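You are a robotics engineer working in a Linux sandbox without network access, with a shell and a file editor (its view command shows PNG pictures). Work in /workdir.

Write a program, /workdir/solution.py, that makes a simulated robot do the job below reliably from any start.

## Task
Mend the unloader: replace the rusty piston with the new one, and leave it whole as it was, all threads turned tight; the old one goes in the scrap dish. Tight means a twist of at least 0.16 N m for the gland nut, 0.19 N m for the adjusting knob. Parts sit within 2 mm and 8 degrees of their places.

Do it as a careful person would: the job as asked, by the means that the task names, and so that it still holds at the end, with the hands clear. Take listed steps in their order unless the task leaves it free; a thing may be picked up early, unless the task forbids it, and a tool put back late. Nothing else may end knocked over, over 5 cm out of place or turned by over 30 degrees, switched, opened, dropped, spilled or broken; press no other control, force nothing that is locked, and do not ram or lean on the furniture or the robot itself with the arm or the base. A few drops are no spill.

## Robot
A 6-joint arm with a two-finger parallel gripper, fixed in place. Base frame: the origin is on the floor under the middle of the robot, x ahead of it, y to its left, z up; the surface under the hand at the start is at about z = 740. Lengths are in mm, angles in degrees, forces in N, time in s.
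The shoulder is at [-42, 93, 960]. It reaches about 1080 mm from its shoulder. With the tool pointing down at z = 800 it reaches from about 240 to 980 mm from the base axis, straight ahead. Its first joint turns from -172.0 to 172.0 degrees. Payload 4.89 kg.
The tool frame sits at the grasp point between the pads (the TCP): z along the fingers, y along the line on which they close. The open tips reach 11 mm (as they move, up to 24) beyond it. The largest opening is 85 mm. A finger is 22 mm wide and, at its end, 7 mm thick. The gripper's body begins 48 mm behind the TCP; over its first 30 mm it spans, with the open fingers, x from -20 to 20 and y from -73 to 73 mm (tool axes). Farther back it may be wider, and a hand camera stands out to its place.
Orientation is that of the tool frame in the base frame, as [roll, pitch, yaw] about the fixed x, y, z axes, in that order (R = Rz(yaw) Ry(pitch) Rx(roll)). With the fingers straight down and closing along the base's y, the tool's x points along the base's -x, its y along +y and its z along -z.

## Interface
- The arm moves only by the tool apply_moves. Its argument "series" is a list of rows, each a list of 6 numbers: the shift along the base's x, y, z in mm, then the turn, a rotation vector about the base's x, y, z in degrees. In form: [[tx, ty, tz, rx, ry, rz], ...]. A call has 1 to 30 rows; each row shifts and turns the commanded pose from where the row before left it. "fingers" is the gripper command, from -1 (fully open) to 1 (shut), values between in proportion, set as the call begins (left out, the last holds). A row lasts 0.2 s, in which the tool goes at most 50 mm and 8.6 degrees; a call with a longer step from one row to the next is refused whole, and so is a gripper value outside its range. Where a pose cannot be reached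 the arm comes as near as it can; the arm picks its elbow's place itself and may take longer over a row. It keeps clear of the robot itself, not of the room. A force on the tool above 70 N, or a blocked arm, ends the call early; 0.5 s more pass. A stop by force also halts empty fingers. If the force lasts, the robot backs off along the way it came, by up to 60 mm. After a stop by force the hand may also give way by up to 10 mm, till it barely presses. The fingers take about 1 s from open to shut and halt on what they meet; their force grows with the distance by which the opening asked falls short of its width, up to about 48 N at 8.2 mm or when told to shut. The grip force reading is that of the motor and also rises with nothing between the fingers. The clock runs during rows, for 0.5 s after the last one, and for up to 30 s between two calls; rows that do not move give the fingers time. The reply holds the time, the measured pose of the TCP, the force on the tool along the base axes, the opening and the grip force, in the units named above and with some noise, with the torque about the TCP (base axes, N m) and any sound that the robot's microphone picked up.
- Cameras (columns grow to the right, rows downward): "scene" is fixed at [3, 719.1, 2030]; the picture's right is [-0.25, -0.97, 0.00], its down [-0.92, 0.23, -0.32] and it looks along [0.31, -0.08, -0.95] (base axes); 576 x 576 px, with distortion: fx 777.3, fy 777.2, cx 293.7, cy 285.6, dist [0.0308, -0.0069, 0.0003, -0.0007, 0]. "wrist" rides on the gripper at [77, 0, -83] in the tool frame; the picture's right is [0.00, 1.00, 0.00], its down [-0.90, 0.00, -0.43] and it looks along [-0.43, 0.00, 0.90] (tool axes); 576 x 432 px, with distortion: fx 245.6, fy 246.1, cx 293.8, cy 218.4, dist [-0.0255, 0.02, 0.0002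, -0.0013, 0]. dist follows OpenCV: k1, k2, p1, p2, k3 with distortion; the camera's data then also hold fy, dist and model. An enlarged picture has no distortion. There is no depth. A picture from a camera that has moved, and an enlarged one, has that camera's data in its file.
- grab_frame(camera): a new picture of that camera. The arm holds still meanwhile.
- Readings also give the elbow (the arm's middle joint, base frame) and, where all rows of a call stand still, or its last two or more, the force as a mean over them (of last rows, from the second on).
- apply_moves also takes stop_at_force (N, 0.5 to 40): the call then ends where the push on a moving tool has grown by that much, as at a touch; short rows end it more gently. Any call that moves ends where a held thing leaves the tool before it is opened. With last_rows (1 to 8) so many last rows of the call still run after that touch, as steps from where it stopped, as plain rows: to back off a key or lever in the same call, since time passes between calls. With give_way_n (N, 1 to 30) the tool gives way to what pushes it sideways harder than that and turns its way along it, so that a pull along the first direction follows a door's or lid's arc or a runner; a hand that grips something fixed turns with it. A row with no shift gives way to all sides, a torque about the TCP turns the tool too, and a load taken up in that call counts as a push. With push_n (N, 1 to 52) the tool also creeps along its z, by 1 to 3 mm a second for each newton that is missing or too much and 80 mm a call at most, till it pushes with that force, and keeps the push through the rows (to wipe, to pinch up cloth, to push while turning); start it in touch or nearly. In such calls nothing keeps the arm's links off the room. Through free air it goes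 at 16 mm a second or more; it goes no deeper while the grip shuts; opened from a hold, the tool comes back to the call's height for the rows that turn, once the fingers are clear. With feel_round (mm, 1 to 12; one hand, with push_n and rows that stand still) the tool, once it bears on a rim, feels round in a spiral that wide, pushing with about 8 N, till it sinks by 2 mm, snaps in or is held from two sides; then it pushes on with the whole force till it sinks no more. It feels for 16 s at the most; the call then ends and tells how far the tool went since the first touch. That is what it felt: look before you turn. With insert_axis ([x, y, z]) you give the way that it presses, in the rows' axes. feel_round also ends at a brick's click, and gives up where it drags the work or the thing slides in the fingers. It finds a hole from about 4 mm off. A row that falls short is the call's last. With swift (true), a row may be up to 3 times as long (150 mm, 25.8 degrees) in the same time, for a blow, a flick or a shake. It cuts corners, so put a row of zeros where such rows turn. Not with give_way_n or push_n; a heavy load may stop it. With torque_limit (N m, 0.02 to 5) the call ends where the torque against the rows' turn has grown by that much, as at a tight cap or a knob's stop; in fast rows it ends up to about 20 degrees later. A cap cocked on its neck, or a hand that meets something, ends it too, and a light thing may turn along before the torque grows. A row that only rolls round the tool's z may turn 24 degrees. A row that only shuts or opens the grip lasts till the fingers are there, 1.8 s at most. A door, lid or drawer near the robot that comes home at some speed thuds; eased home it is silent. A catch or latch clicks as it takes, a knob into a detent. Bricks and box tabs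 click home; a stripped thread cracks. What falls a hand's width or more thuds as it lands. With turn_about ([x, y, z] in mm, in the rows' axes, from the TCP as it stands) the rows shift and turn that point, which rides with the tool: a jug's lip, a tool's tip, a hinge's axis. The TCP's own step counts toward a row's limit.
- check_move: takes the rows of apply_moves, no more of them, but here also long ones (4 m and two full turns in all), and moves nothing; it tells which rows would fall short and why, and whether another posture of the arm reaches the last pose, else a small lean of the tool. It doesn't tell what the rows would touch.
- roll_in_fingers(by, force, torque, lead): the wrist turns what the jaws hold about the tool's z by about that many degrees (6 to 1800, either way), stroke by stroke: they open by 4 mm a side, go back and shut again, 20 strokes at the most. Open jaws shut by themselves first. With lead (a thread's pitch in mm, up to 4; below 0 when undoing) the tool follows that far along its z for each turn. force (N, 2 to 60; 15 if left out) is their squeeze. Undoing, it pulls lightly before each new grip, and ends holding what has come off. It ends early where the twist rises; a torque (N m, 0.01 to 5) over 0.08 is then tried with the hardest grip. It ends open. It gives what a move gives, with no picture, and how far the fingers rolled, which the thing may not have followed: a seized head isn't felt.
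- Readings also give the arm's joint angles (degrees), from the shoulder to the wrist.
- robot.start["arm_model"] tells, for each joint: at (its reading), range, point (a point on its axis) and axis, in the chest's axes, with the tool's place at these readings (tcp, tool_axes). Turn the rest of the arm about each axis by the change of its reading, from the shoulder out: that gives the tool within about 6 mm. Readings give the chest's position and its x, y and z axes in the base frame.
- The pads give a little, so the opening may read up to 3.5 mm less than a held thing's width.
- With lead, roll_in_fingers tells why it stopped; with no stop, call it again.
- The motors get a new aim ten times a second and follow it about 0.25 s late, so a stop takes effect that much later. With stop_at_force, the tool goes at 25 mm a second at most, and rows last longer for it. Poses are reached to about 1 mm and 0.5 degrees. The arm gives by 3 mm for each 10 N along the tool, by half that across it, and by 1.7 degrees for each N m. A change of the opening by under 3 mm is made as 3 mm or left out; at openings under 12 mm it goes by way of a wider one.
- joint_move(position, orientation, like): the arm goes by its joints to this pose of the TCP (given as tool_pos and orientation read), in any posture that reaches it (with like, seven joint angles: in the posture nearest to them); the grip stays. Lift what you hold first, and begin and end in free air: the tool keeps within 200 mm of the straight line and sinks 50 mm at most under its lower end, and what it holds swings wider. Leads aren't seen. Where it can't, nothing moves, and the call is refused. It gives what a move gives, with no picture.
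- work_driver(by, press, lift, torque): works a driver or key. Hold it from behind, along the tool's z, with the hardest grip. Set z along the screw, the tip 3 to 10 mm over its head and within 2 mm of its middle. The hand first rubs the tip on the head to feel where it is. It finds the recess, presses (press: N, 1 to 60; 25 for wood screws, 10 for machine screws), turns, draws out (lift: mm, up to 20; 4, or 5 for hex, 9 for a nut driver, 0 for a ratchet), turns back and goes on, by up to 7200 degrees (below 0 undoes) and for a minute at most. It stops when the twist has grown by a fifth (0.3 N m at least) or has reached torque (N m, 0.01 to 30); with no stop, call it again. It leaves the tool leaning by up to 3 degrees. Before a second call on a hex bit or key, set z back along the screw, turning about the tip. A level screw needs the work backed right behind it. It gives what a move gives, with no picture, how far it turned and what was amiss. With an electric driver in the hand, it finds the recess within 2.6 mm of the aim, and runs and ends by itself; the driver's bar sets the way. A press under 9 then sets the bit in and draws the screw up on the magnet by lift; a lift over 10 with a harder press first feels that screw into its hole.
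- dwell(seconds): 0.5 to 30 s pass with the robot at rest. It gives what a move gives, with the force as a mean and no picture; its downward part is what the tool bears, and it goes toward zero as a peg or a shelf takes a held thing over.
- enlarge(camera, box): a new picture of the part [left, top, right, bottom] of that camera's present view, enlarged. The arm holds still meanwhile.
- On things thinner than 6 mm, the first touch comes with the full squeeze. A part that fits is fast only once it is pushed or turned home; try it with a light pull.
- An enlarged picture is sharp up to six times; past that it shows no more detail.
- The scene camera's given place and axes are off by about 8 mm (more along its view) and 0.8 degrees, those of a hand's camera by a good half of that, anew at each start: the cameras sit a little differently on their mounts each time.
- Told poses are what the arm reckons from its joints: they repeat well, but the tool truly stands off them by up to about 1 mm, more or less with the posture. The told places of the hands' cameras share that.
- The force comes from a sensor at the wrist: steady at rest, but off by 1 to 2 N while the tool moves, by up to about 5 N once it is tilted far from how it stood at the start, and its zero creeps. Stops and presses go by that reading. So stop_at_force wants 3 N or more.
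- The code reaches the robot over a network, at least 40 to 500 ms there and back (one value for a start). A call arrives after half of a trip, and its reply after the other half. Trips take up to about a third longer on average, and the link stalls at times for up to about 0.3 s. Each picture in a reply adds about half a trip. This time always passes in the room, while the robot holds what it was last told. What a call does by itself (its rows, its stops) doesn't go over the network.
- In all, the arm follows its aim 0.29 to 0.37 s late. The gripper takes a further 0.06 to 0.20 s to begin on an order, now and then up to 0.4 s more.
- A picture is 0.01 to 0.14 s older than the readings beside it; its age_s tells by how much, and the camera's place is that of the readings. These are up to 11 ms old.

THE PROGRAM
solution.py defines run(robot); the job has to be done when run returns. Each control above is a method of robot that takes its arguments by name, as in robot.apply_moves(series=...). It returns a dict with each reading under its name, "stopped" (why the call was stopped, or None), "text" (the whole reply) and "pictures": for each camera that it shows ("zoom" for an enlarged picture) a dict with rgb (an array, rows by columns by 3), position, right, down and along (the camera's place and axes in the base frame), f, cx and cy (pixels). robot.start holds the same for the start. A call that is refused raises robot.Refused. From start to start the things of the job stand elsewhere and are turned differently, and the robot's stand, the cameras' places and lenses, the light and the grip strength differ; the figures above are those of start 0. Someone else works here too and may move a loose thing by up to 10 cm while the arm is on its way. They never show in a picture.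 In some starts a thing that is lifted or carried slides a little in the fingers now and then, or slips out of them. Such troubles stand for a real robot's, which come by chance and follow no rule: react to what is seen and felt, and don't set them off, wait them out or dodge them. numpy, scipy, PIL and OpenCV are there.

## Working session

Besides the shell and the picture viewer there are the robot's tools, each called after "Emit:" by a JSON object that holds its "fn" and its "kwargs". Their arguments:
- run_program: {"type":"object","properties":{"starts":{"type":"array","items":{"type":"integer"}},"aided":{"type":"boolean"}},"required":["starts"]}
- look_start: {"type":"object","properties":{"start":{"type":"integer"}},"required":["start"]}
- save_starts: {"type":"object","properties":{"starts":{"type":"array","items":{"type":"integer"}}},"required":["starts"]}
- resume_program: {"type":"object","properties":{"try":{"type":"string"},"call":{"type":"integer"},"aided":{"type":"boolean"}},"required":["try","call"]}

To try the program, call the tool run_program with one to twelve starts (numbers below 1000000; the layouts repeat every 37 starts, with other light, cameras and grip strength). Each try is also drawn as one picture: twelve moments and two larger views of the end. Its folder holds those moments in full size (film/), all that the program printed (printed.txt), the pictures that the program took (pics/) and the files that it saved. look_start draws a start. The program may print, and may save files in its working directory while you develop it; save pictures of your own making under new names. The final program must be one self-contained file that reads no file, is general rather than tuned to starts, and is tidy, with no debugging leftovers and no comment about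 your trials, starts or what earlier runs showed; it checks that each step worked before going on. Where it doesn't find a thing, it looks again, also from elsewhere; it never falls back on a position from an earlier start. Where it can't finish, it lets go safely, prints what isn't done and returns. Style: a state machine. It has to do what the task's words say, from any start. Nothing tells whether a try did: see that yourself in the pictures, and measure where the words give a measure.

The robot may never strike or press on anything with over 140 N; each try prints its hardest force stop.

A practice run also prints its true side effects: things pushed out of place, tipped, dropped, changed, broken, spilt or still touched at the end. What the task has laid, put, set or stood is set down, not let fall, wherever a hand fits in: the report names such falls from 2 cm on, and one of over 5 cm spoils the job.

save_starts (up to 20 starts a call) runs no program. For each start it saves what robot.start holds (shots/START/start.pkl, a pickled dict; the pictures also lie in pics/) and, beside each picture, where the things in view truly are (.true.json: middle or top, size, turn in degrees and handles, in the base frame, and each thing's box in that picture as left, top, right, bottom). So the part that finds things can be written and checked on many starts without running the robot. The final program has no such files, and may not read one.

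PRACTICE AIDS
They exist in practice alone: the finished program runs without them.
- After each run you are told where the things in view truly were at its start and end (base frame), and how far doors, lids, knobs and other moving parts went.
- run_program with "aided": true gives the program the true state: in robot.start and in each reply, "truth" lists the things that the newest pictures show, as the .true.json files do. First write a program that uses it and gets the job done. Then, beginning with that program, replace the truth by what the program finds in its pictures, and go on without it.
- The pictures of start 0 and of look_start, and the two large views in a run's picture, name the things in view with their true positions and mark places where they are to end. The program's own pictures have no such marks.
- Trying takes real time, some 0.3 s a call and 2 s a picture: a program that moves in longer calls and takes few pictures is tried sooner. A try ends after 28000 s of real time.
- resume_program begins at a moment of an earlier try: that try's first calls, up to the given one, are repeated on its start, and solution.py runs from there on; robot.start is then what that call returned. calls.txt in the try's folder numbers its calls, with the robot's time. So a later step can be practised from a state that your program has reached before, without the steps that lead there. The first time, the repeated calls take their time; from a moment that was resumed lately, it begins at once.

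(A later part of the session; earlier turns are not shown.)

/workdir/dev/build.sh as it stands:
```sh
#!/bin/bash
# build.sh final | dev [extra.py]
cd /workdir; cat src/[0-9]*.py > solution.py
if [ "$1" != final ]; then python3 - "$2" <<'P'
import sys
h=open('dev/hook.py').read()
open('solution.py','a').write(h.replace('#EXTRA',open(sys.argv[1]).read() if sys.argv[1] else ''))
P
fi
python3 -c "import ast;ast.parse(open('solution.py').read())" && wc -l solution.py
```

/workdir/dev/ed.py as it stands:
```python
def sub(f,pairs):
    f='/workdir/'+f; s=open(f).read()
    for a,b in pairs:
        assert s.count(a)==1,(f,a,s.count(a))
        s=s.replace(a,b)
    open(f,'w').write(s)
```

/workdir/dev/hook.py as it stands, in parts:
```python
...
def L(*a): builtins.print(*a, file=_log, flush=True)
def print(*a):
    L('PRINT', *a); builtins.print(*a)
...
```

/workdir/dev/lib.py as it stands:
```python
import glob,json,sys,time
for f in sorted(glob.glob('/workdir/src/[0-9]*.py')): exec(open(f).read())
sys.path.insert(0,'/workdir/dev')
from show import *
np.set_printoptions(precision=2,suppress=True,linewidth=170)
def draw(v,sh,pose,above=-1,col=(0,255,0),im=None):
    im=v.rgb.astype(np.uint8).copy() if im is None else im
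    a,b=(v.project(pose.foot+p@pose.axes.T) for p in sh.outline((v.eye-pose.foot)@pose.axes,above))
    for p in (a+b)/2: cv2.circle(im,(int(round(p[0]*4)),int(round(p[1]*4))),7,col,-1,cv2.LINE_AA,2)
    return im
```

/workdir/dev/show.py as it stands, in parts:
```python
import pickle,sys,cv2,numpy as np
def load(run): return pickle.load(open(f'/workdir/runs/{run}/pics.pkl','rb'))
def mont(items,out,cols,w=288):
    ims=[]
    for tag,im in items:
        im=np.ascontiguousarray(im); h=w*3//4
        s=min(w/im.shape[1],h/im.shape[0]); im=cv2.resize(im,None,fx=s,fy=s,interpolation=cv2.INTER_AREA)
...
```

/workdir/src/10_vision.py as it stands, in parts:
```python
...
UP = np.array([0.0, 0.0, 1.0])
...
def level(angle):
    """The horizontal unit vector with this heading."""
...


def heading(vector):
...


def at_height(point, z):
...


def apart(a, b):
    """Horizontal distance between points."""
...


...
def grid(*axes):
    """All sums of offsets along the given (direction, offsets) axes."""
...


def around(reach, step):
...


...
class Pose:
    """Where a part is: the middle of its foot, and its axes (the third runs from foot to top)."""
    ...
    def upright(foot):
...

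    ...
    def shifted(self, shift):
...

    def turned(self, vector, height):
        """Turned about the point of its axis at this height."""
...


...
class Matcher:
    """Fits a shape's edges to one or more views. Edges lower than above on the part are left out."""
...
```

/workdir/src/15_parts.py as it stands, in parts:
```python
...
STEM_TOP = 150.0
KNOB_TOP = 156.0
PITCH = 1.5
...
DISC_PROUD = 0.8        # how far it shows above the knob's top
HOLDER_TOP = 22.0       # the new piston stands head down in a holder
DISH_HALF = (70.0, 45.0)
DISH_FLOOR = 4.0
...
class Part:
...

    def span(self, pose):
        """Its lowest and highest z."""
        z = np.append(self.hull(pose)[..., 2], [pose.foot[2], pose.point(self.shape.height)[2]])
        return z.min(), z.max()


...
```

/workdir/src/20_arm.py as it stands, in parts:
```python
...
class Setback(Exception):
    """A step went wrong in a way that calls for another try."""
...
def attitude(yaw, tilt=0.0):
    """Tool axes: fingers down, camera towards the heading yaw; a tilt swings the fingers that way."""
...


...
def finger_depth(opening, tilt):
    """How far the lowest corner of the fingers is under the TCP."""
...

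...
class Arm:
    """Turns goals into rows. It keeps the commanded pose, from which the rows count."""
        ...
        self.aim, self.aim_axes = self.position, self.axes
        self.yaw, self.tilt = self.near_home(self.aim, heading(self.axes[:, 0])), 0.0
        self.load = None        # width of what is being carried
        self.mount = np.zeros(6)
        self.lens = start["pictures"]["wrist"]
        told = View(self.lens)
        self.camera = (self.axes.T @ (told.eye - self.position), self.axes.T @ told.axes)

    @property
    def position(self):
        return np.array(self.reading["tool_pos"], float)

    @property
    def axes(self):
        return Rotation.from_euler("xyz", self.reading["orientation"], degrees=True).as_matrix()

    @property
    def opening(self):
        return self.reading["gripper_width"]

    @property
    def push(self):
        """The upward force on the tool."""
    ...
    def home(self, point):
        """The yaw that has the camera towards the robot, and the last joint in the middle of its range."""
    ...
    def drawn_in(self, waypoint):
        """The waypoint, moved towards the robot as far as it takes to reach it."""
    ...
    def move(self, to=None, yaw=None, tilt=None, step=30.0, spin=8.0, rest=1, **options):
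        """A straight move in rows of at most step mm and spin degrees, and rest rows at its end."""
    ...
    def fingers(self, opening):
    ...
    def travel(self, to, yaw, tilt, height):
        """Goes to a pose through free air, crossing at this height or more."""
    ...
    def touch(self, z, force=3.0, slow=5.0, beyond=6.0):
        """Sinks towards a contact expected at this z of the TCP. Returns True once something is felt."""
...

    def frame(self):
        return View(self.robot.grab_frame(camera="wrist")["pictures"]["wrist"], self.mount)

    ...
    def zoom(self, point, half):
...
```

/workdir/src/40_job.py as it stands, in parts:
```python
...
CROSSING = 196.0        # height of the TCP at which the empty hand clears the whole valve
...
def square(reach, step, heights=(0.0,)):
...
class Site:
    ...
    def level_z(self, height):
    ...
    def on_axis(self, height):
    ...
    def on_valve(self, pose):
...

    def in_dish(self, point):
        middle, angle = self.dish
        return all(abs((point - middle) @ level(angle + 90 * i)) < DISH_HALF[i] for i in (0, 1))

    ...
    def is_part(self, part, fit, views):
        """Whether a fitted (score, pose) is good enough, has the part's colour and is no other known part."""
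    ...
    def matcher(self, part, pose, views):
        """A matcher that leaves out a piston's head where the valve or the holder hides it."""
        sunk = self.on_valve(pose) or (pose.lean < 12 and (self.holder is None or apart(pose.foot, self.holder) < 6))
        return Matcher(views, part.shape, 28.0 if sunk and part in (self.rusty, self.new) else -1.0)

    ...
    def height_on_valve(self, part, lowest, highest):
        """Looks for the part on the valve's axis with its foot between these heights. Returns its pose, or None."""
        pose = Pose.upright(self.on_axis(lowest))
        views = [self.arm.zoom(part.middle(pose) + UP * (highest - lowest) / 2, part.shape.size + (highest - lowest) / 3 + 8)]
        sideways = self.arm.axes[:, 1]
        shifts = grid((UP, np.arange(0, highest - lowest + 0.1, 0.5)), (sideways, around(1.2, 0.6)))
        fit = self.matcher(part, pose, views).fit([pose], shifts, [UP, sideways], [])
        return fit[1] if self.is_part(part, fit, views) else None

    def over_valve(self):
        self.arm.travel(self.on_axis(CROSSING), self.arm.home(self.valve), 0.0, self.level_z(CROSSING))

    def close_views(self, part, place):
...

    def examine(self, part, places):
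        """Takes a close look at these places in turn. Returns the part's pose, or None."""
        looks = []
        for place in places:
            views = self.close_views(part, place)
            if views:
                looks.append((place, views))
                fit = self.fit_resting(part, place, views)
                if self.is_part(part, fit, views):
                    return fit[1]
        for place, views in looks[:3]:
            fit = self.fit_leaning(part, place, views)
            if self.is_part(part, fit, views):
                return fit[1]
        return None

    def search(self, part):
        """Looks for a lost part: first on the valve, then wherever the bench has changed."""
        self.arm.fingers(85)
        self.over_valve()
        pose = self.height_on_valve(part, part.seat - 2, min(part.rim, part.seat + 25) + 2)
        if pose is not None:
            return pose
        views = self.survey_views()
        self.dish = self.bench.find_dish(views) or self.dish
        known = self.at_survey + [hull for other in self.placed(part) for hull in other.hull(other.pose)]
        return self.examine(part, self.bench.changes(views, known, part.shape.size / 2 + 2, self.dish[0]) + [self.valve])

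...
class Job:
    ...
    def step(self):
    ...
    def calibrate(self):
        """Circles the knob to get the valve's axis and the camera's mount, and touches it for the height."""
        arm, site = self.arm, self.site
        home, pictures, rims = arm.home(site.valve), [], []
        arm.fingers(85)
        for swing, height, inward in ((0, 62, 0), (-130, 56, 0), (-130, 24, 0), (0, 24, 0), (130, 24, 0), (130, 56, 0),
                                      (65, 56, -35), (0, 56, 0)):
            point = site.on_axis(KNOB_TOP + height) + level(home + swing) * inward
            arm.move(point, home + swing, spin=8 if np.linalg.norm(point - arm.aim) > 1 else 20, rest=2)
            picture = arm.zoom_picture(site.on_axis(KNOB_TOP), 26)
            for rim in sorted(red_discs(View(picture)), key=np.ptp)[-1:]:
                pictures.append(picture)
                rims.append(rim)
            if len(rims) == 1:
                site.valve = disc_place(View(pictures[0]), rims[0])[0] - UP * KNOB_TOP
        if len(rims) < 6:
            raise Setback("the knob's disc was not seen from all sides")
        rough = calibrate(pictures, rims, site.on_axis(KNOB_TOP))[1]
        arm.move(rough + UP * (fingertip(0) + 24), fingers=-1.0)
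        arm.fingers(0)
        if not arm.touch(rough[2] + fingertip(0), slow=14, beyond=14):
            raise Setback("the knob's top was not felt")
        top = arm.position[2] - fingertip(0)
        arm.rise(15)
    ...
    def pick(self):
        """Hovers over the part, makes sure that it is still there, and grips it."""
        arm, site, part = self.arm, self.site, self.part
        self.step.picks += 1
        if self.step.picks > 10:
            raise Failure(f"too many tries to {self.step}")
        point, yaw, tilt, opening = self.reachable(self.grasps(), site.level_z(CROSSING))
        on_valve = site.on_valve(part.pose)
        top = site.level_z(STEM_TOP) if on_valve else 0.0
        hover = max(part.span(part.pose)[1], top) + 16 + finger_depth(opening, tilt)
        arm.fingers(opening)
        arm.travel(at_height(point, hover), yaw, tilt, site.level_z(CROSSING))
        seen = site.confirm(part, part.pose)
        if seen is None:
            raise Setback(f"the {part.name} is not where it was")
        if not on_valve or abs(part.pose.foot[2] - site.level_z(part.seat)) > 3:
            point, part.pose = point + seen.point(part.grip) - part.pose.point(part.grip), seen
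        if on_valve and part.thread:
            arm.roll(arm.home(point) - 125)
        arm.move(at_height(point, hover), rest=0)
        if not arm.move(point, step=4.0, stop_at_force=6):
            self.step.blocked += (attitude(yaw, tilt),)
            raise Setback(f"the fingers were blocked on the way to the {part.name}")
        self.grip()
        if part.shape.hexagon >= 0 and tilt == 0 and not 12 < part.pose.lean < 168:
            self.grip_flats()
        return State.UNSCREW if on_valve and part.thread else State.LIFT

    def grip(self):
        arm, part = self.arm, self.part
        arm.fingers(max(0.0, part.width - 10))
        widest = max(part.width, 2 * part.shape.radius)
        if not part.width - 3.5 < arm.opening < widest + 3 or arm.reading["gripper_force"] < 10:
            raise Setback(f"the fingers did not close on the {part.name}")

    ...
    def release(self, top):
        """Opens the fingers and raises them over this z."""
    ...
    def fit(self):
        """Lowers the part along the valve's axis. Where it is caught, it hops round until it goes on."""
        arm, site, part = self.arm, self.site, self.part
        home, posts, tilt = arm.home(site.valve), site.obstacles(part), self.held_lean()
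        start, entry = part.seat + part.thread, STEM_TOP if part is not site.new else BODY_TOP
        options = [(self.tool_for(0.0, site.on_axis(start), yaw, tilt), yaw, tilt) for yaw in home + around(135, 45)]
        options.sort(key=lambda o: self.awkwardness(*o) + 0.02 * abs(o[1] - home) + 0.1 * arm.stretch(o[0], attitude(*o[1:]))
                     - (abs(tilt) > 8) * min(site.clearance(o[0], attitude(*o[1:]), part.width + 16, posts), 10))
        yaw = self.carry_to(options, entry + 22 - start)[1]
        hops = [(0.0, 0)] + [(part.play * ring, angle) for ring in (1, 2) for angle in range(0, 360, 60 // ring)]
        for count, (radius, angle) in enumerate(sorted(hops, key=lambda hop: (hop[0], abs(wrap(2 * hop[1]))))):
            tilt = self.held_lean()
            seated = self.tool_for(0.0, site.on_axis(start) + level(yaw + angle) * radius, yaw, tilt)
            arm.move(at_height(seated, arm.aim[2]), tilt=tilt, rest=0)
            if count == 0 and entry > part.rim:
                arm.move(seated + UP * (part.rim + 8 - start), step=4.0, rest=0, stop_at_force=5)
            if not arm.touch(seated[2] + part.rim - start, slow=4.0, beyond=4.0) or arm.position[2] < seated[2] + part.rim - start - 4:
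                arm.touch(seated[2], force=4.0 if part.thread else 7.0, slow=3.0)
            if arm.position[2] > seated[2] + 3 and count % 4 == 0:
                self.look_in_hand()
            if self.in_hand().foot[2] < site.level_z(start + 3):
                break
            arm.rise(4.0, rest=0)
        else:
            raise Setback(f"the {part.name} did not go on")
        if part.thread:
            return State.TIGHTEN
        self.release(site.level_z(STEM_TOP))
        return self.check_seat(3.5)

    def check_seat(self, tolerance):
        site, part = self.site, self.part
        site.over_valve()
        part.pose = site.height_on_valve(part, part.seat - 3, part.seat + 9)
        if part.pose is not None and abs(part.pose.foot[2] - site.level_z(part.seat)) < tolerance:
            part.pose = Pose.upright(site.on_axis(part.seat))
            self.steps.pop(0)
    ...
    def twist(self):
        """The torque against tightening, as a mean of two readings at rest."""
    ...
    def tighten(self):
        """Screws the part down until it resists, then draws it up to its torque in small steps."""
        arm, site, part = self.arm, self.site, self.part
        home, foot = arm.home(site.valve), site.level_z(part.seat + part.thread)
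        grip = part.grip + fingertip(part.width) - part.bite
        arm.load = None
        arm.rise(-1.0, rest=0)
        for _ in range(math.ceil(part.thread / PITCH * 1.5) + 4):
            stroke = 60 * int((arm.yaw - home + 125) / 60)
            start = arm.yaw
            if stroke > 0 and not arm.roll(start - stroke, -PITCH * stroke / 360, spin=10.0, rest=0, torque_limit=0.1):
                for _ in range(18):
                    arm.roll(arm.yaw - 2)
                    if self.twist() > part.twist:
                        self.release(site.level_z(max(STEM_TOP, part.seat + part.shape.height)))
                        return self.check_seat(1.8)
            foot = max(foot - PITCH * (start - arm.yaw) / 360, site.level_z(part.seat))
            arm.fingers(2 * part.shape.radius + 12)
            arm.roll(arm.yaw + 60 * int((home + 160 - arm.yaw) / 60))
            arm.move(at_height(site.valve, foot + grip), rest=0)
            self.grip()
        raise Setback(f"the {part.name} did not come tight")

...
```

```bash
cd /workdir && cat > dev/lg.sh <<'P'
#!/bin/bash
# lg.sh run pattern nlines [all]
if [ -z "$4" ]; then grep -v '^  [0-9]' /workdir/runs/$1/log.txt; else cat /workdir/runs/$1/log.txt; fi | grep -m1 -A$3 -- "$2" | sed 's/array(//g; s/  */ /g' | cut -c1-${W:-170}
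P
chmod +x dev/lg.sh; dev/lg.sh 018_start1 'PICK scrap' 34 all; echo; echo START3;  grep '^==' runs/018_start3/log.txt | cut -d' ' -f2-6 | uniq -c | tr '\n' ';' | sed 's/  */ /g; s/the //g' | cut -c1-2000
```

```text
== PICK scrap the rusty piston n=193 t=385.6
PLAN [451.3 672.4 880.4] yaw-home=0 tilt=-45.0 (31.0,)
 195 388.6 n=2 p=[279.8, 551.4, 796.6] o=[-179.8, 0.3, -111.5] F=[-0.09, -0.15, -0.02] T=-0.02 w=31.1 g=0.0 
 196 392.4 n=14 p=[451.9, 672.4, 930.2] o=[-180.0, 44.9, -120.2] F=[-1.1, 0.4, -1.0] T=-0.07 w=31.1 g=0.1 
SEE 197 rusty piston True 0.55 mid=[455.8 679.8 842.6] lean=0 err=[ 0.8 -0.2 -0.4] tilt=0
 198 394.1 n=1 p=[451.9, 672.3, 930.1] o=[-179.9, 44.9, -120.2] F=[-0.6, 0.4, -0.8] T=-0.03 w=31.1 g=0.1 
 199 397.9 n=14 p=[451.0, 672.7, 880.9] o=[-180.0, 44.9, -120.2] F=[-0.5, 0.5, -1.0] T=0.0 w=31.1 g=0.1 
 200 399.9 n=2 p=[450.9, 672.7, 880.9] o=[-180.0, 44.9, -120.2] F=[-0.59, 0.5, -1.01] T=0.01 w=8.9 g=47.9 
== LIFT scrap the rusty piston n=200 t=399.9
 201 402.1 n=6 p=[450.9, 672.6, 949.0] o=[-179.9, 44.9, -120.2] F=[-0.8, 0.4, -1.9] T=-0.05 w=8.9 g=48.1 
HELD 202 rusty piston moved [0. 0. 0.] mid=[455.1 679.7 910.7] lean=0 err=[ 0.1 -0.3 -0.3] tilt=0
== SCRAP scrap the rusty piston n=202 t=402.1
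PLAN [406.4 533. 778.9] yaw-home=45 tilt=32.0 ()
 204 407.6 n=17 p=[406.5, 532.8, 828.7] o=[-179.7, -31.8, -78.2] F=[0.4, -0.2, 0.6] T=-0.07 w=8.9 g=47.9 
HELD 205 rusty piston moved [0. 0. 0.] mid=[413.9 498.2 811.8] lean=77 err=[-0.1 0.2 -0.2] tilt=77
DISH ([413.5, 495.6, 740.1]), 102) [([412.0, 498.0, 744.0], 101.0)]
 207 410.4 n=1 p=[406.4, 528.7, 809.2] o=[-179.9, -32.2, -78.1] F=[0.4, -0.4, 0.5] T=-0.07 w=8.9 g=47.7 
 208 412.8 n=7 p=[406.6, 529.5, 783.7] o=[-179.9, -32.2, -78.1] F=[0.4, 0.1, 0.6] T=-0.07 w=8.9 g=47.7 
 209 415.3 n=13 p=[406.6, 529.3, 777.6] o=[-179.9, -32.6, -78.1] F=[0.7, -0.1, 1.9] T=-0.09 w=8.9 g=48.2 stopped in row 8: FORCE
 210 417.1 n=2 p=[406.7, 529.2, 777.7] o=[-179.7, -32.2, -78.2] F=[0.34, -0.22, 1.35] T=-0.07 w=24.8 g=0.1 
 211 418.5 n=2 p=[406.6, 529.1, 807.3] o=[-179.7, -32.1, -78.2] F=[0.4, -0.2, 0.7] T=-0.1 w=24.8 g=0.1 
 213 421.2 n=2 p=[406.5, 529.2, 807.3] o=[180.0, -32.0, -78.0] F=[0.23, 0.05, 0.91] T=-0.09 w=85.1 g=0.0 
 214 427.0 n=24 p=[413.8, 495.9, 1039.8] o=[-179.8, -0.2, 179.5] F=[0.2, -0.1, -0.1] T=-0.01 w=85.1 g=0.1 
 216 431.7 n=16 p=[413.6, 496.0, 1040.1] o=[179.7, 0.0, -70.5] F=[0.4, 0.0, 0.3] T=-0.01 w=85.1 g=0.1 
REST [413.5 495.6 740.1] 4.1s
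SEE 217 rusty piston True 0.36 mid=[413.4 497.2 757.9] lean=96 err=[0.4 0.2 7.9] tilt=92
== PICK scrap the rusty piston n=217 t=431.7
PLAN [406.9 525.8 774. ] yaw-home=46 tilt=0.0 (31.0,)
 219 437.4 n=2 p=[413.6, 496.0, 1040.2] o=[179.7, 0.0, -70.5] F=[0.1, -0.1, 0.2] T=0.0 w=31.4 g=0.0 
 220 440.2 n=9 p=[406.9, 525.9, 809.6] o=[179.9, 0.0, -77.3] F=[0.1, -0.2, 0.1] T=0.01 w=31.4 g=0.0 
SEE 221 rusty piston True 0.32 mid=[414.4 494.4 757.9] lean=96 err=[ 1.4 -2.6 7.9] tilt=92
 222 441.9 n=1 p=[407.7, 523.1, 809.7] o=[179.9, 0.0, -77.3] F=[-0.1, 0.0, 0.3] T=0.01 w=31.4 g=0.1 
 223 444.9 n=10 p=[407.8, 523.1, 773.3] o=[179.9, 0.0, -77.3] F=[-0.1, -0.1, 0.4] T=0.01 w=31.4 g=0.0 
 224 447.1 n=2 p=[409.0, 523.4, 777.6] o=[-179.9, -0.2, -77.3] F=[0.08, -0.23, 4.61] T=-0.02 w=0.0 g=38.3 stopped in row 2: the held thing left the tool; the commanded po
PRINT Setback in PICK: the fingers did not close on the rusty piston.

START3
 1 FIND_VALVE park adjusting knob; 1 CALIBRATE park adjusting knob; 1 SURVEY park adjusting knob; 1 PICK park adjusting knob; 1 UNSCREW park adjusting knob; 1 LIFT park adjusting knob; 1 PARK park adjusting knob; 1 PICK park top washer; 1 LIFT park top washer; 1 PARK park top washer; 1 PICK park valve spring; 1 LIFT park valve spring; 1 PARK park valve spring; 1 PICK park lower washer; 1 LIFT park lower washer; 1 PARK park lower washer; 1 PICK park gland nut; 1 UNSCREW park gland nut; 1 LIFT park gland nut; 1 PARK park gland nut; 1 PICK scrap rusty piston; 1 LIFT scrap rusty piston; 1 SCRAP scrap rusty piston; 1 PICK fit new piston; 1 LIFT fit new piston; 1 FIT fit new piston; 1 PICK fit gland nut; 1 LIFT fit gland nut; 1 FIT fit gland nut; 1 TIGHTEN fit gland nut; 1 PICK fit gland nut; 1 UNSCREW fit gland nut; 1 LIFT fit gland nut; 1 FIT fit gland nut; 1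 TIGHTEN fit gland nut; 1 PICK fit gland nut; 1 UNSCREW fit gland nut; 1 LIFT fit gland nut; 1 FIT fit gland nut; 1 TIGHTEN fit gland nut; 1 PICK fit lower washer; 1 LIFT fit lower washer; 1 FIT fit lower washer; 1 PICK fit valve spring; 1 LIFT fit valve spring; 1 FIT fit valve spring; 1 PICK fit valve spring; 1 LIFT fit valve spring; 1 FIT fit valve spring; 1 PICK fit valve spring; 1 LIFT fit valve spring; 1 FIT fit valve spring; 1 PICK fit valve spring; 1 LIFT fit valve spring; 1 FIT fit valve spring; 1 PICK fit top washer; 1 LIFT fit top washer; 1 FIT fit top washer; 1 PICK fit adjusting knob; 1 LIFT fit adjusting knob; 1 FIT fit adjusting knob; 1 TIGHTEN fit adjusting knob; 1 INSPECT n=667 t=1234.6; 1 WITHDRAW n=682 t=1258.8;
```

```bash
cd /workdir && dev/lg.sh 018_start4 'PICK fit the new' 34 all;  dev/lg.sh 018_start4 'Setback in FIT' 18
```

```text
== PICK fit the new piston n=247 t=428.7
PLAN [ 595.2 -595.3 833.9] yaw-home=0 tilt=0.0 (31.0,)
 249 433.8 n=2 p=[560.0, -471.8, 1040.8] o=[-179.9, 0.2, -168.3] F=[0.1, 0.6, -0.6] T=-0.02 w=31.1 g=0.1 
 250 436.8 n=11 p=[595.5, -594.8, 879.5] o=[180.0, 0.0, 131.9] F=[-0.1, 0.8, -0.4] T=0.01 w=31.1 g=0.1 
SEE 251 new piston True 0.35 mid=[ 594.5 -594.8 792.7] lean=0 err=[-0.5 0.2 2.7] tilt=0
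 252 437.8 n=1 p=[594.8, -595.2, 879.6] o=[180.0, 0.0, 131.9] F=[-0.1, 1.1, -0.5] T=0.01 w=31.1 g=0.0 
 253 441.2 n=13 p=[594.2, -594.5, 834.1] o=[180.0, 0.0, 131.9] F=[0.0, 0.3, 0.0] T=0.0 w=31.1 g=0.1 
 254 442.9 n=2 p=[594.2, -594.5, 834.2] o=[180.0, 0.0, 131.9] F=[0.01, 0.26, -0.01] T=0.0 w=8.8 g=43.3 
== LIFT fit the new piston n=254 t=442.9
 255 445.2 n=8 p=[594.5, -594.8, 935.1] o=[180.0, 0.0, 131.9] F=[0.2, 0.6, -1.6] T=-0.02 w=8.8 g=43.3 
HELD 256 new piston moved [0. 0. 0.] mid=[ 594.8 -595.1 893.6] lean=0 err=[-0.2 -0.1 2.6] tilt=0
== FIT fit the new piston n=256 t=445.2
PLAN [ 729.5 -555.2 884.5] yaw-home=0 tilt=-0.0 ()
 258 447.8 n=7 p=[730.2, -555.3, 933.3] o=[179.9, 0.0, 140.5] F=[-0.3, 0.5, -1.5] T=-0.01 w=8.8 g=44.0 
HELD 259 new piston moved [0. 0. 0.] mid=[ 730.6 -555.5 891.8] lean=0 err=[-0.4 0.5 1.8] tilt=0
 260 449.1 n=1 p=[730.1, -555.4, 933.4] o=[179.9, 0.0, 140.5] F=[-0.1, 0.4, -1.6] T=-0.01 w=8.8 g=43.9 
 261 450.8 n=5 p=[730.2, -555.2, 915.0] o=[179.9, 0.0, 140.5] F=[0.3, 0.3, -0.8] T=0.01 w=8.8 g=43.3 
 262 452.8 n=7 p=[729.5, -555.2, 911.3] o=[179.9, -0.1, 140.5] F=[-0.3, 0.3, -1.2] T=0.0 w=8.8 g=43.8 stopped in row 7: FORCE
HELD 263 new piston moved [0. 0. 0.] mid=[ 729.8 -555.4 869.8] lean=0 err=[-0.2 -0.4 1.8] tilt=0
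 264 454.0 n=1 p=[729.7, -555.3, 915.5] o=[179.9, -0.1, 140.5] F=[0.4, 0.9, -1.5] T=-0.01 w=8.8 g=43.6 
 265 455.0 n=1 p=[728.4, -554.2, 915.4] o=[179.9, -0.1, 140.5] F=[0.0, -0.1, -1.3] T=-0.02 w=8.8 g=44.5 
 266 456.9 n=7 p=[728.7, -554.6, 911.5] o=[179.9, 0.0, 140.5] F=[0.2, 1.0, -0.9] T=0.0 w=8.8 g=43.8 stopped in row 7: FORCE
 267 457.8 n=1 p=[728.2, -553.8, 915.5] o=[179.9, 0.0, 140.5] F=[0.1, 0.6, -1.5] T=-0.01 w=8.8 g=43.9 
 268 458.7 n=1 p=[730.5, -556.8, 916.0] o=[179.9, -0.1, 140.5] F=[0.1, 0.6, -1.4] T=0.0 w=8.8 g=43.6 
 269 460.4 n=7 p=[730.5, -556.8, 913.2] o=[179.9, 0.0, 140.5] F=[0.4, 0.1, 0.1] T=0.01 w=8.8 g=43.6 stopped in row 6: FORCE
 270 461.4 n=1 p=[730.3, -556.7, 917.2] o=[179.9, 0.0, 140.5] F=[-0.6, 0.5, -1.0] T=0.0 w=8.8 g=43.3 
 271 462.3 n=1 p=[727.7, -556.5, 916.9] o=[179.9, 0.0, 140.5] F=[0.5, 0.5, -1.0] T=0.01 w=8.8 g=43.7 
 272 463.2 n=1 p=[727.9, -556.5, 915.6] o=[179.9, 0.0, 140.5] F=[0.2, 0.4, -1.1] T=0.02 w=8.8 g=43.8 
 273 464.9 n=7 p=[728.1, -556.6, 913.2] o=[179.9, 0.0, 140.5] F=[0.0, -0.1, 0.0] T=0.03 w=8.8 g=44.1 stopped in row 6: FORCE
 274 465.9 n=1 p=[727.8, -556.4, 916.9] o=[179.9, -0.1, 140.5] F=[0.0, 0.3, -1.0] T=0.0 w=8.8 g=44.0 
 275 466.8 n=1 p=[729.7, -556.9, 916.7] o=[179.9, -0.1, 140.5] F=[0.3, 0.1, -1.1] T=0.01 w=8.8 g=43.6 
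 276 467.7 n=1 p=[729.3, -557.1, 915.4] o=[179.9, -0.1, 140.5] F=[0.2, 0.1, -1.3] T=-0.01 w=8.8 g=43.4 
 277 469.4 n=7 p=[729.4, -557.4, 913.1] o=[179.9, 0.0, 140.5] F=[0.6, 0.2, 0.1] T=-0.02 w=8.8 g=44.0 stopped in row 5: FORCE
HELD 278 new piston moved [0. 0. 0.] mid=[ 729.8 -557.6 871.6] lean=0 err=[-0.2 0.4 1.6] tilt=0
 279 470.6 n=1 p=[729.4, -557.1, 917.0] o=[179.9, 0.0, 140.5] F=[0.3, 0.5, -1.6] T=-0.01 w=8.8 g=44.0 
PRINT Setback in FIT: the new piston did not go on.
== PARK fit the new piston n=338 t=535.3
PLAN [ 685.8 -455.1 829.5] yaw-home=-45 tilt=-0.0 ([ 685.8, -455.5, 740.5]),)
HELD 341 new piston moved [0. 0. 0.] mid=[ 685.6 -455.6 819.9] lean=0 err=[-0.4 0.4 1.9] tilt=0
SEE 347 new piston True 0.33 mid=[ 685.7 -456.8 788. ] lean=0 err=[-0.3 -0.8 0. ] tilt=0
== PICK fit the new piston n=347 t=546.3
PLAN [ 685.7 -456.8 829.2] yaw-home=0 tilt=0.0 (31.0,)
SEE 351 new piston True 0.35 mid=[ 685.7 -456.5 788. ] lean=0 err=[-0.3 -0.5 0. ] tilt=0
== LIFT fit the new piston n=354 t=557.1
HELD 356 new piston moved [0. 0. 0.] mid=[ 685.2 -456.6 893.7] lean=0 err=[ 0.2 -0.6 0.7] tilt=0
== FIT fit the new piston n=356 t=559.6
PLAN [ 730. -555.7 884.1] yaw-home=0 tilt=-0.0 ()
HELD 359 new piston moved [0. 0. 0.] mid=[ 729.4 -555.8 892.4] lean=0 err=[-0.6 0.2 0.4] tilt=0
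SEE 368 new piston True 0.35 mid=[ 729.8 -555.5 843.5] lean=0 err=[-0.2 -0.5 0.5] tilt=0
== PICK fit the gland nut n=368 t=575.2
PLAN [ 589.3 -359.1 771. ] yaw-home=0 tilt=0.0 (47.0,)
SEE 372 gland nut True 0.49 mid=[ 589.2 -359.1 750. ] lean=0 err=[-0.8 -0.1 1. ] tilt=0
== LIFT fit the gland nut n=375 t=585.7
HELD 377 gland nut moved [0. 0. 0.] mid=[ 588.8 -358.8 921.1] lean=0 err=[-0.2 -0.8 0.1] tilt=0
```

```bash
cd /workdir && grep -v '^  [0-9]' runs/018_start3/log.txt | grep -A60 -m1 'TIGHTEN fit the gland' | grep -E 'SEE|CAL' | cut -c1-120; grep CAL runs/018*/log.txt | grep -v == | cut -c1-140; grep -A6 '== FIT fit the valve spr' runs/018_start3/log.txt | grep -v PLAN | head -8 | cut -c1-140;  dev/lg.sh 018_start3 'FIT fit the valve spr' 12 all | tail -7; python3 - <<'P'
exec(open('/workdir/dev/lib.py').read())
it=[]
for run,ns in (('018_start1',(215,217,221)),('018_start4',(251,263,278))):
    it+=[(f"{run[4:]} {m['n']}",list(q.values())[0]['rgb']) for m,q in load(run) if m['n'] in ns]
it+=[(f"s3 {m['n']}",list(q.values())[0]['rgb']) for m,q in load('018_start3') if m['tag'].startswith('TIGHTEN gland')][:2]
mont(it,'/tmp/m.png',4,300)
P
```

```text
SEE 300 gland nut True 0.30 mid=[ 678.8 -505.   824.1] lean=0 err=[-1.2  0.  -2.9] tilt=0
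SEE 304 gland nut True 0.32 mid=[ 679.1 -505.2  824.1] lean=0 err=[-0.9 -0.2 -2.9] tilt=0
SEE 385 gland nut True 0.31 mid=[ 678.8 -505.   823.9] lean=0 err=[-1.2  0.  -3.1] tilt=0
SEE 389 gland nut True 0.30 mid=[ 678.9 -505.1  823.9] lean=0 err=[-1.1 -0.1 -3.1] tilt=0
SEE 472 gland nut True 0.32 mid=[ 678.8 -505.1  824.6] lean=0 err=[-1.2 -0.1 -2.4] tilt=0
SEE 476 lower washer True 0.45 mid=[ 755.3 -392.4  744. ] lean=0 err=[-1.7  0.6  0. ] tilt=0
SEE 493 lower washer True 0.34 mid=[ 678.9 -504.9  840.3] lean=0 err=[-2.1  0.1 -0.7] tilt=0
SEE 497 valve spring True 0.25 mid=[ 611.5 -321.2  754.5] lean=0 err=[-0.5 -0.2 -0.5] tilt=0
SEE 514 valve spring True 0.17 mid=[ 679.  -504.8  855.2] lean=0 err=[-1.  -0.8 -4.8] tilt=0
SEE 518 valve spring True 0.16 mid=[ 679.4 -505.5  855.2] lean=0 err=[-0.6 -1.5 -4.8] tilt=0
SEE 535 valve spring True 0.17 mid=[ 679.2 -504.5  855.9] lean=0 err=[ 0.2 -0.5 -4.1] tilt=0
SEE 539 valve spring True 0.16 mid=[ 678.2 -504.6  855.9] lean=0 err=[-0.8 -0.6 -4.1] tilt=0
SEE 556 valve spring True 0.16 mid=[ 678.9 -504.9  855.5] lean=0 err=[-0.1 -0.9 -4.5] tilt=0
runs/018_start1/log.txt:CAL [455.5 679.6 740.1] [1.29, -1.98, 6.79, -0.79, 0.47, -0.29]
runs/018_start13/log.txt:CAL [ 679.9 -505.2  740.3] [-0.88, -0.38, -4.76, 0.09, -0.23, -0.5]
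runs/018_start2/log.txt:CAL [455.2 729.9 740.3] [-1.67, -1.35, -2.56, -0.1, -0.3, -0.12]
runs/018_start3/log.txt:CAL [ 678.9 -505.   739.5] [-1.36, 1.02, -5.27, 0.38, -0.48, 0.48]
runs/018_start4/log.txt:CAL [ 729.8 -555.5  740.5] [2.13, 1.79, -2.82, 0.05, 0.43, 0.22]
runs/018_start7/log.txt:CAL [454.9 780.2 740.2] [-0.18, 3.38, -1.2, 0.03, 0.26, -0.15]
== FIT fit the valve spring n=502 t=954.5
  504 957.5 n=8 p=[679.0, -504.7, 939.0] o=[-180.0, -0.1, 141.3] F=[0.4, 0.7, 0.3] T=-0.02 w=21.6 g=35.0 
HELD 505 valve spring moved [0. 0. 0.] mid=[ 679.  -504.7  926.2] lean=0 err=[ 0.  -0.7 -0.8] tilt=0
  506 958.8 n=1 p=[679.1, -504.4, 938.9] o=[180.0, -0.1, 140.8] F=[-0.1, 0.8, 0.7] T=-0.04 w=21.6 g=34.8 
  507 960.5 n=5 p=[678.7, -504.2, 920.5] o=[180.0, -0.1, 140.8] F=[0.8, 0.3, 1.3] T=-0.03 w=21.6 g=34.7 
  508 962.7 n=7 p=[679.1, -504.3, 912.9] o=[180.0, -0.1, 140.8] F=[0.5, -0.1, 0.8] T=-0.04 w=21.6 g=34.8 
--
== FIT fit the valve spring n=523 t=983.8
 508 962.7 n=7 p=[679.1, -504.3, 912.9] o=[180.0, -0.1, 140.8] F=[0.5, -0.1, 0.8] T=-0.04 w=21.6 g=34.8 
 509 965.4 n=10 p=[679.1, -504.8, 874.8] o=[180.0, -0.1, 140.8] F=[0.1, 0.7, 1.2] T=-0.03 w=21.6 g=35.1 
 510 967.7 n=8 p=[678.9, -504.6, 872.5] o=[180.0, -0.1, 140.8] F=[-0.3, -0.2, 1.6] T=-0.03 w=21.6 g=34.4 stopped in row 8: FORCE
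 511 969.3 n=2 p=[678.9, -504.6, 872.4] o=[180.0, -0.1, 140.8] F=[-0.44, 0.1, 1.3] T=-0.03 w=38.4 g=0.0 
 512 970.6 n=3 p=[678.7, -504.5, 927.8] o=[180.0, -0.1, 140.8] F=[-0.1, 0.4, 1.1] T=-0.04 w=38.4 g=0.0 
 513 972.0 n=3 p=[679.1, -504.9, 935.2] o=[180.0, -0.1, 140.8] F=[0.1, 0.6, 1.1] T=-0.05 w=38.4 g=0.0 
SEE 514 valve spring True 0.17 mid=[ 679. -504.8 855.2] lean=0 err=[-1. -0.8 -4.8] tilt=0
```

View /tmp/m.png

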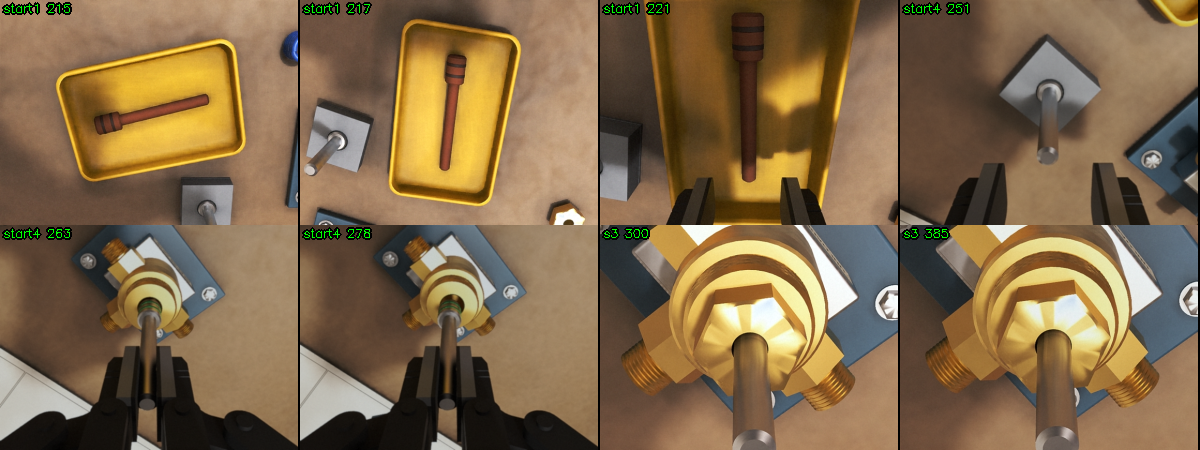

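```bash
cd /workdir && sed -n '259,263p' runs/018_start4/calls.txt | cut -c1-200; cat > solution.py <<'P'
def run(robot):
    print(robot.start['tool_pos'])
    for i in range(14):
        r=robot.apply_moves(series=[[0,0,-1.0,0,0,0],[0]*6,[0]*6,[0]*6])
        print(r['tool_pos'],r.get('mean force',r['contact_force']),r['torque'][:2],r['stopped'] or '')
        if r['contact_force'][2]>22: break
P
```

```text
259 447.8 s enlarge
260 449.1 s apply_moves
261 450.8 s apply_moves
262 452.8 s apply_moves
263 452.8 s enlarge
```

Emit:
{"fn": "resume_program", "kwargs": {"try": "018_start4", "call": 261}}

```text
start 4: the program ran to its end; ended at 472 s after 14 calls; force stops 0; side effects: ul piston is still touched; picture: runs/019_start4/film.png
truly, at the start (base frame, mm): new piston middle [595.0, -595.0, 790.0], turned 180.0 degrees; adjusting knob middle [730.0, -555.0, 853.0], turned 180.0 degrees; scrap top [560.0, -472.0, 744.0], turned -2.0 degrees
truly, at the end (base frame, mm): new piston middle [730.0, -555.0, 858.0], turned -171.0 degrees; spring washer middle [494.0, -588.0, 744.0], turned 167.0 degrees; valve spring middle [482.0, -648.0, 755.0], turned 163.0 degrees; spring washer middle [662.0, -372.0, 744.0], turned -172.0 degrees; gland nut middle [590.0, -359.0, 749.0], turned 176.0 degrees; adjusting knob middle [735.0, -408.0, 783.0], turned -47.0 degrees; rusty piston middle [562.0, -471.0, 750.0], turned -89.0 degrees; scrap top [560.0, -472.0, 744.0], turned -2.0 degrees; scrap dish middle [560.0, -472.0, 752.0], turned -2.0 degrees; valve leaflet middle [738.0, -820.0, 873.0], turned -172.0 degrees; swivel castor middle [386.0, -489.0, 790.0], turned -180.0 degrees; nozzle pack middle [1095.0, -585.0, 749.0], turned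 -90.0 degrees; grease tin middle [1095.0, -475.0, 749.0], turned 180.0 degrees; height spacer middle [343.0, -489.0, 764.0], turned -180.0 degrees
[730.0, -555.5, 914.7]
[730.0, -555.5, 914.8] [0.39, 0.27, -0.9] [-0.05, 0.07] 
[730.0, -555.4, 913.6] [0.2, -0.05, -1.07] [0.01, 0.05] 
[730.2, -555.6, 912.4] [0.38, -0.06, -1.61] [-0.01, 0.07] 
[729.9, -555.5, 911.9] [-0.39, 0.12, 0.01] [0.0, 0.13] 
[729.6, -555.1, 910.5] [-0.33, 0.55, -1.28] [-0.09, 0.07] 
[729.5, -555.1, 909.0] [-0.13, 0.79, -1.41] [-0.09, 0.04] 
[729.7, -555.0, 908.1] [-0.17, 0.45, -1.12] [-0.07, 0.02] 
[729.5, -555.3, 906.6] [-0.39, 0.27, -1.17] [-0.05, -0.03] 
[729.5, -555.3, 906.6] [-0.53, 0.27, -1.22] [-0.05, -0.03] 
[729.6, -555.2, 905.4] [-0.36, 0.44, -1.29] [-0.07, -0.06] 
[729.5, -554.9, 904.2] [-0.08, 0.31, -0.74] [-0.04, -0.01] 
[729.7, -555.1, 903.1] [0.23, 0.23, -0.71] [-0.02, 0.02] 
[729.7, -555.0, 901.9] [-0.05, 0.39, -0.8] [-0.05, 0.06] 
[729.7, -555.0, 901.9] [-0.02, 0.49, -0.88] [-0.1, -0.02]
```

```bash
cd /workdir && python3 - <<'P'
exec(open('dev/ed.py').read())
sub('src/20_arm.py',[
('''    def frame(self):''','''    def press(self, z, force, beyond=6.0):
        """Like touch, but pushes again for as long as that gets it further. Returns True if it is held up."""
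        last = math.inf
        while last - self.position[2] > 0.8:
            last = self.position[2]
            if not self.touch(z, force, 4.0, beyond):
                return False
        return True

    def frame(self):'''),
])
sub('src/15_parts.py',[
("HOLDER_TOP = 22.0       # the new piston stands head down in a holder\n","PLATE_TOP = 8.0         # the plate that the valve is bolted to\nHOLDER_FLOOR = 3.0      # the new piston stands head down in a holder\nHOLDER_TOP = 22.0\n"),
('''    def span(self, pose):''','''    @property
    def lying_lean(self):
        """Its lean when it lies on its side."""
        taper = self.shape.segments[0][2] - self.shape.segments[-1][2] if self.shape.hexagon < 0 else 0.0
        return 90 + math.degrees(math.atan2(taper, 0.75 * self.shape.height))

    def span(self, pose):'''),
])
sub('src/40_job.py',[
('''        pose = Pose.upright(self.on_axis(lowest))
        views = [self.arm.zoom(part.middle(pose) + UP * (highest - lowest) / 2, part.shape.size + (highest - lowest) / 3 + 8)]
        sideways = self.arm.axes[:, 1]
        shifts = grid((UP, np.arange(0, highest - lowest + 0.1, 0.5)), (sideways, around(1.2, 0.6)))
        fit = self.matcher(part, pose, views).fit([pose], shifts, [UP, sideways], [])
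        return fit[1] if self.is_part(part, fit, views) else None

    def over_valve(self):
        self.arm.travel(self.on_axis(CROSSING), self.arm.home(self.valve), 0.0, self.level_z(CROSSING))
''','''        arm, pose, views = self.arm, Pose.upright(self.on_axis(lowest)), []
        for yaw in sorted(arm.home(self.valve) + np.array([-60, 60]), key=lambda yaw: abs(yaw - arm.yaw)):
            arm.travel(self.on_axis(CROSSING), yaw, 0.0, self.level_z(CROSSING))
            views.append(arm.zoom(part.middle(pose) + UP * (highest - lowest) / 2,
                                  part.shape.size + (highest - lowest) / 3 + 8))
        shifts = square(1.8, 0.6, np.arange(0, highest - lowest + 0.1, 0.7))
        fit = self.matcher(part, pose, views).fit([pose], shifts, np.eye(3), [])
        return fit[1] if self.is_part(part, fit, views) and self.on_valve(fit[1]) else None
'''),
('''        self.arm.fingers(85)
        self.over_valve()
''','''        self.arm.fingers(85)
'''),
('''    def examine(self, part, places):''','''    def settled(self, part, pose):
        """A seen pose put down on what is under it, as heights are hard to see from afar."""
        middle = part.middle(pose)
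        if abs(pose.lean - 90) < 10:
            pose = pose.turned(level(heading(pose.axis) + 90) * (part.lying_lean - pose.lean), part.shape.height / 2)
        elif 10 < pose.lean < 170:
            return pose.shifted(UP * max(0.0, self.valve[2] - part.span(pose)[0]))
        if self.in_holder(part, pose):
            floors = [HOLDER_FLOOR]
        elif self.in_dish(middle):
            floors = [DISH_FLOOR]
        else:
            floors = [0.0, PLATE_TOP] if apart(middle, self.valve) < 70 else [0.0]
        drop = min((self.level_z(floor) - part.span(pose)[0] for floor in floors), key=abs)
        return pose.shifted(UP * drop) if drop > -13 else pose

    def examine(self, part, places):'''),
('''                if self.is_part(part, fit, views):
                    return fit[1]
        for place''','''                if self.is_part(part, fit, views):
                    return self.settled(part, fit[1])
        for place'''),
('''            if self.is_part(part, fit, views):
                return fit[1]
        return None''','''            if self.is_part(part, fit, views):
                return self.settled(part, fit[1])
        return None'''),
('''        sunk = self.on_valve(pose) or (pose.lean < 12 and (self.holder is None or apart(pose.foot, self.holder) < 6))
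        return Matcher(views, part.shape, 28.0 if sunk and part in (self.rusty, self.new) else -1.0)''',
'''        sunk = self.in_holder(part, pose) or (self.on_valve(pose) and part in (self.rusty, self.new))
        return Matcher(views, part.shape, 28.0 if sunk else -1.0)'''),
('''    def in_dish(self, point):''','''    def in_holder(self, part, pose):
        return part is self.new and pose.lean < 12 and (self.holder is None or apart(pose.foot, self.holder) < 12)

    def in_dish(self, point):'''),
('''(130, 56, 0),
                                      (65, 56, -35), (0, 56, 0)):
            point = site.on_axis(KNOB_TOP + height) + level(home + swing) * inward
''','''(130, 56, 0),
                                      (65, 56, -35), (110, 150, 0), (0, 150, 0), (-110, 150, 0), (0, 56, 0)):
            point = site.on_axis(KNOB_TOP + height) + level(home + swing) * inward
            point = arm.drawn_in([*point, home + swing, 0.0])[:3]
'''),
("if len(rims) < 6:","if len(rims) < 8:"),
('''        if not arm.move(point, step=4.0, stop_at_force=6):
            self.step.blocked += (attitude(yaw, tilt),)
            raise Setback(f"the fingers were blocked on the way to the {part.name}")
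        self.grip()
''','''        self.reach_down(point)
        self.grip()
'''),
('''    def grip(self):''','''    def reach_down(self, point):
        """Lowers the open fingers round the part. For a part that was lost, they feel for the floor if it is near."""
        arm, part = self.arm, self.part
        lowest = part.span(part.pose)[0]
        floor_z = lowest + finger_depth(arm.opening, arm.tilt)
        if self.step.searches and point[2] < floor_z + 8 and not self.site.on_valve(part.pose):
            felt = arm.touch(floor_z, slow=10.0, beyond=9.0)
            shift = arm.position[2] - floor_z if felt else 0.0
            if shift < min(10.0, part.span(part.pose)[1] - lowest - 3):
                part.pose = part.pose.shifted(UP * shift)
                arm.move(point + UP * shift)
                return
        elif arm.move(point, step=4.0, stop_at_force=6):
            return
        self.step.blocked += (attitude(arm.yaw, arm.tilt),)
        raise Setback(f"the fingers were blocked on the way to the {part.name}")

    def grip(self):'''),
('''            if not arm.touch(seated[2] + part.rim - start, slow=4.0, beyond=4.0) or arm.position[2] < seated[2] + part.rim - start - 4:
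                arm.touch(seated[2], force=4.0 if part.thread else 7.0, slow=3.0)
''','''            if not arm.press(seated[2] + part.rim - start, 5.0, beyond=4.0):
                arm.press(seated[2], 5.0)
'''),
('''        self.release(site.level_z(STEM_TOP))
        return self.check_seat(3.5)

    def check_seat(self, tolerance):
        site, part = self.site, self.part
        site.over_valve()
        part.pose = site.height_on_valve(part, part.seat - 3, part.seat + 9)
        if part.pose is not None and abs(part.pose.foot[2] - site.level_z(part.seat)) < tolerance:
''','''        self.release(site.level_z(STEM_TOP))
        return self.check_seat()

    def check_seat(self):
        site, part = self.site, self.part
        part.pose = site.height_on_valve(part, part.seat - 4, part.seat + 9)
        if part.pose is not None and part.pose.foot[2] < site.level_z(part.seat + 3.5):
'''),
('''        home, foot = arm.home(site.valve), site.level_z(part.seat + part.thread)
''','''        home, left = arm.home(site.valve), part.thread
'''),
('''                    if self.twist() > part.twist:
                        self.release(site.level_z(max(STEM_TOP, part.seat + part.shape.height)))
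                        return self.check_seat(1.8)
            foot = max(foot - PITCH * (start - arm.yaw) / 360, site.level_z(part.seat))
''','''                    if self.twist() > part.twist:
                        if left - PITCH * (start - arm.yaw) / 360 > 1.2 * PITCH:
                            raise Setback(f"the {part.name} came tight too early")
                        self.release(site.level_z(max(STEM_TOP, part.seat + part.shape.height)))
                        return self.check_seat()
            left = max(left - PITCH * (start - arm.yaw) / 360, 0.0)
'''),
("arm.move(at_height(site.valve, foot + grip), rest=0)","arm.move(site.on_axis(part.seat + left + grip), rest=0)"),
])
P
bash dev/build.sh dev; dev/lg.sh 018_start7 'Setback in LIFT' 12;  dev/lg.sh 018_start2 'Setback in PICK' 12; grep -h -B1 'Setback in PICK' runs/018_start2/log.txt | cut -c1-150
```

```text
1614 solution.py
PRINT Setback in LIFT: it slipped out of the fingers.
== SEARCH scrap the rusty piston n=206 t=433.0
SEE 209 rusty piston True 0.52 mid=[454.8 780.3 842.3] lean=0 err=[-0.2 0.3 -0.7] tilt=0
== PICK scrap the rusty piston n=209 t=440.3
PLAN [451. 772.9 880.1] yaw-home=0 tilt=-45.0 (31.0,)
SEE 213 rusty piston True 0.55 mid=[455.9 782.4 842.3] lean=0 err=[ 0.9 2.4 -0.7] tilt=0
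== LIFT scrap the rusty piston n=216 t=454.5
HELD 218 rusty piston moved [0. 0. 0.] mid=[454.5 780.2 902.7] lean=0 err=[-0.5 0.2 -0.3] tilt=0
== SCRAP scrap the rusty piston n=218 t=456.8
PLAN [301.6 727.7 778.7] yaw-home=-147 tilt=32.0 ()
HELD 221 rusty piston moved [ 0. 0. -2.1] mid=[292.8 761.6 809.9] lean=77 err=[-0.2 -0.4 -2.1] tilt=75
DISH ([292.9, 764.2, 740.2]), 87) [([294.0, 760.0, 744.0], -90.0)]
REST [292.9 764.2 740.2] 3.0s
PRINT Setback in PICK: the adjusting knob is not where it was.
== SEARCH fit the adjusting knob n=363 t=612.0
SEE 366 adjusting knob False 0.07 mid=[455.7 729.6 849.9] lean=0 err=[233.7 31.6 66.9] tilt=0
DISH ([473.2, 495.9, 740.3]), 30) [([474.0, 496.0, 744.0], -149.0)]
CHANGES [[201.2, 711.9]), [245.2, 683.9]), [163.2, 747.9]), [215.2, 761.9]), [477.2, 487.9]), [199.2, 659.9])] truth [('adjusting knob', [222.0, 698.0, 783.0], 0)]
REST [201.2 711.9 740.3] 4.5s
SEE 381 adjusting knob True 0.28 mid=[222. 698.1 781.5] lean=0 err=[-0. 0.1 -1.5] tilt=0
== PICK fit the adjusting knob n=381 t=639.3
PLAN [222. 698.1 802.8] yaw-home=-60 tilt=0.0 (66,)
SEE 385 adjusting knob True 0.29 mid=[222.7 698.1 781.5] lean=0 err=[ 0.7 0.1 -1.5] tilt=0
== LIFT fit the adjusting knob n=388 t=656.9
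HELD 390 adjusting knob moved [0. 0. 0.] mid=[222.3 698.4 955.1] lean=0 err=[ 0.3 0.4 -1.9] tilt=0
== FIT fit the adjusting knob n=390 t=660.2
SEE 360 adjusting knob False 0.02 mid=[298.4 731.6 783.3] lean=0 err=[76.4 33.6  0.3] tilt=0
PRINT Setback in PICK: the adjusting knob is not where it was.
```

```bash
cd /workdir && cat > dev/mkdrop.py <<'P'
import sys
# mkdrop.py salt p [steps...]
salt,p=sys.argv[1:3]; steps=[int(s) for s in sys.argv[3:]] or list(range(12))
open('/workdir/dev/drop.py','w').write(f'''
_plan = {{}}
_follow = Arm.follow
def _dropping(self, path, **o):
    job = SPY.job
    if job is not None and self.load and job.steps:
        if not _plan:
            rng = np.random.default_rng(int(abs(SPY.start['tool_pos'][0]) * 10) + {salt})
            for i in range(12): _plan[i] = (i in {steps} and rng.random() < {p}, 'LIFT' if rng.random() < 0.6 else 'GOAL', rng.uniform(0.3, 1.0))
        i = 12 - len(job.steps); on, when, frac = _plan[i]
        if on and len(path) > 3 and (SPY.state == 'LIFT') == (when == 'LIFT') and 'stop_at_force' not in o:
            _plan[i] = (False, when, frac)
            _follow(self, path[:max(1, int(frac * (len(path) - 1)))])
            w, self.load = self.load, None
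            self.fingers(min(85, w + 14)); self.fingers(max(0, w - 10))
            L('DROP', job.step, when, self.position - job.site.valve)
            raise Setback('it slipped out of the fingers')
    return _follow(self, path, **o)
Arm.follow = _dropping
''')
P
python3 dev/mkdrop.py 1 0.55; bash dev/build.sh dev dev/drop.py
```

```text
1633 solution.py
```

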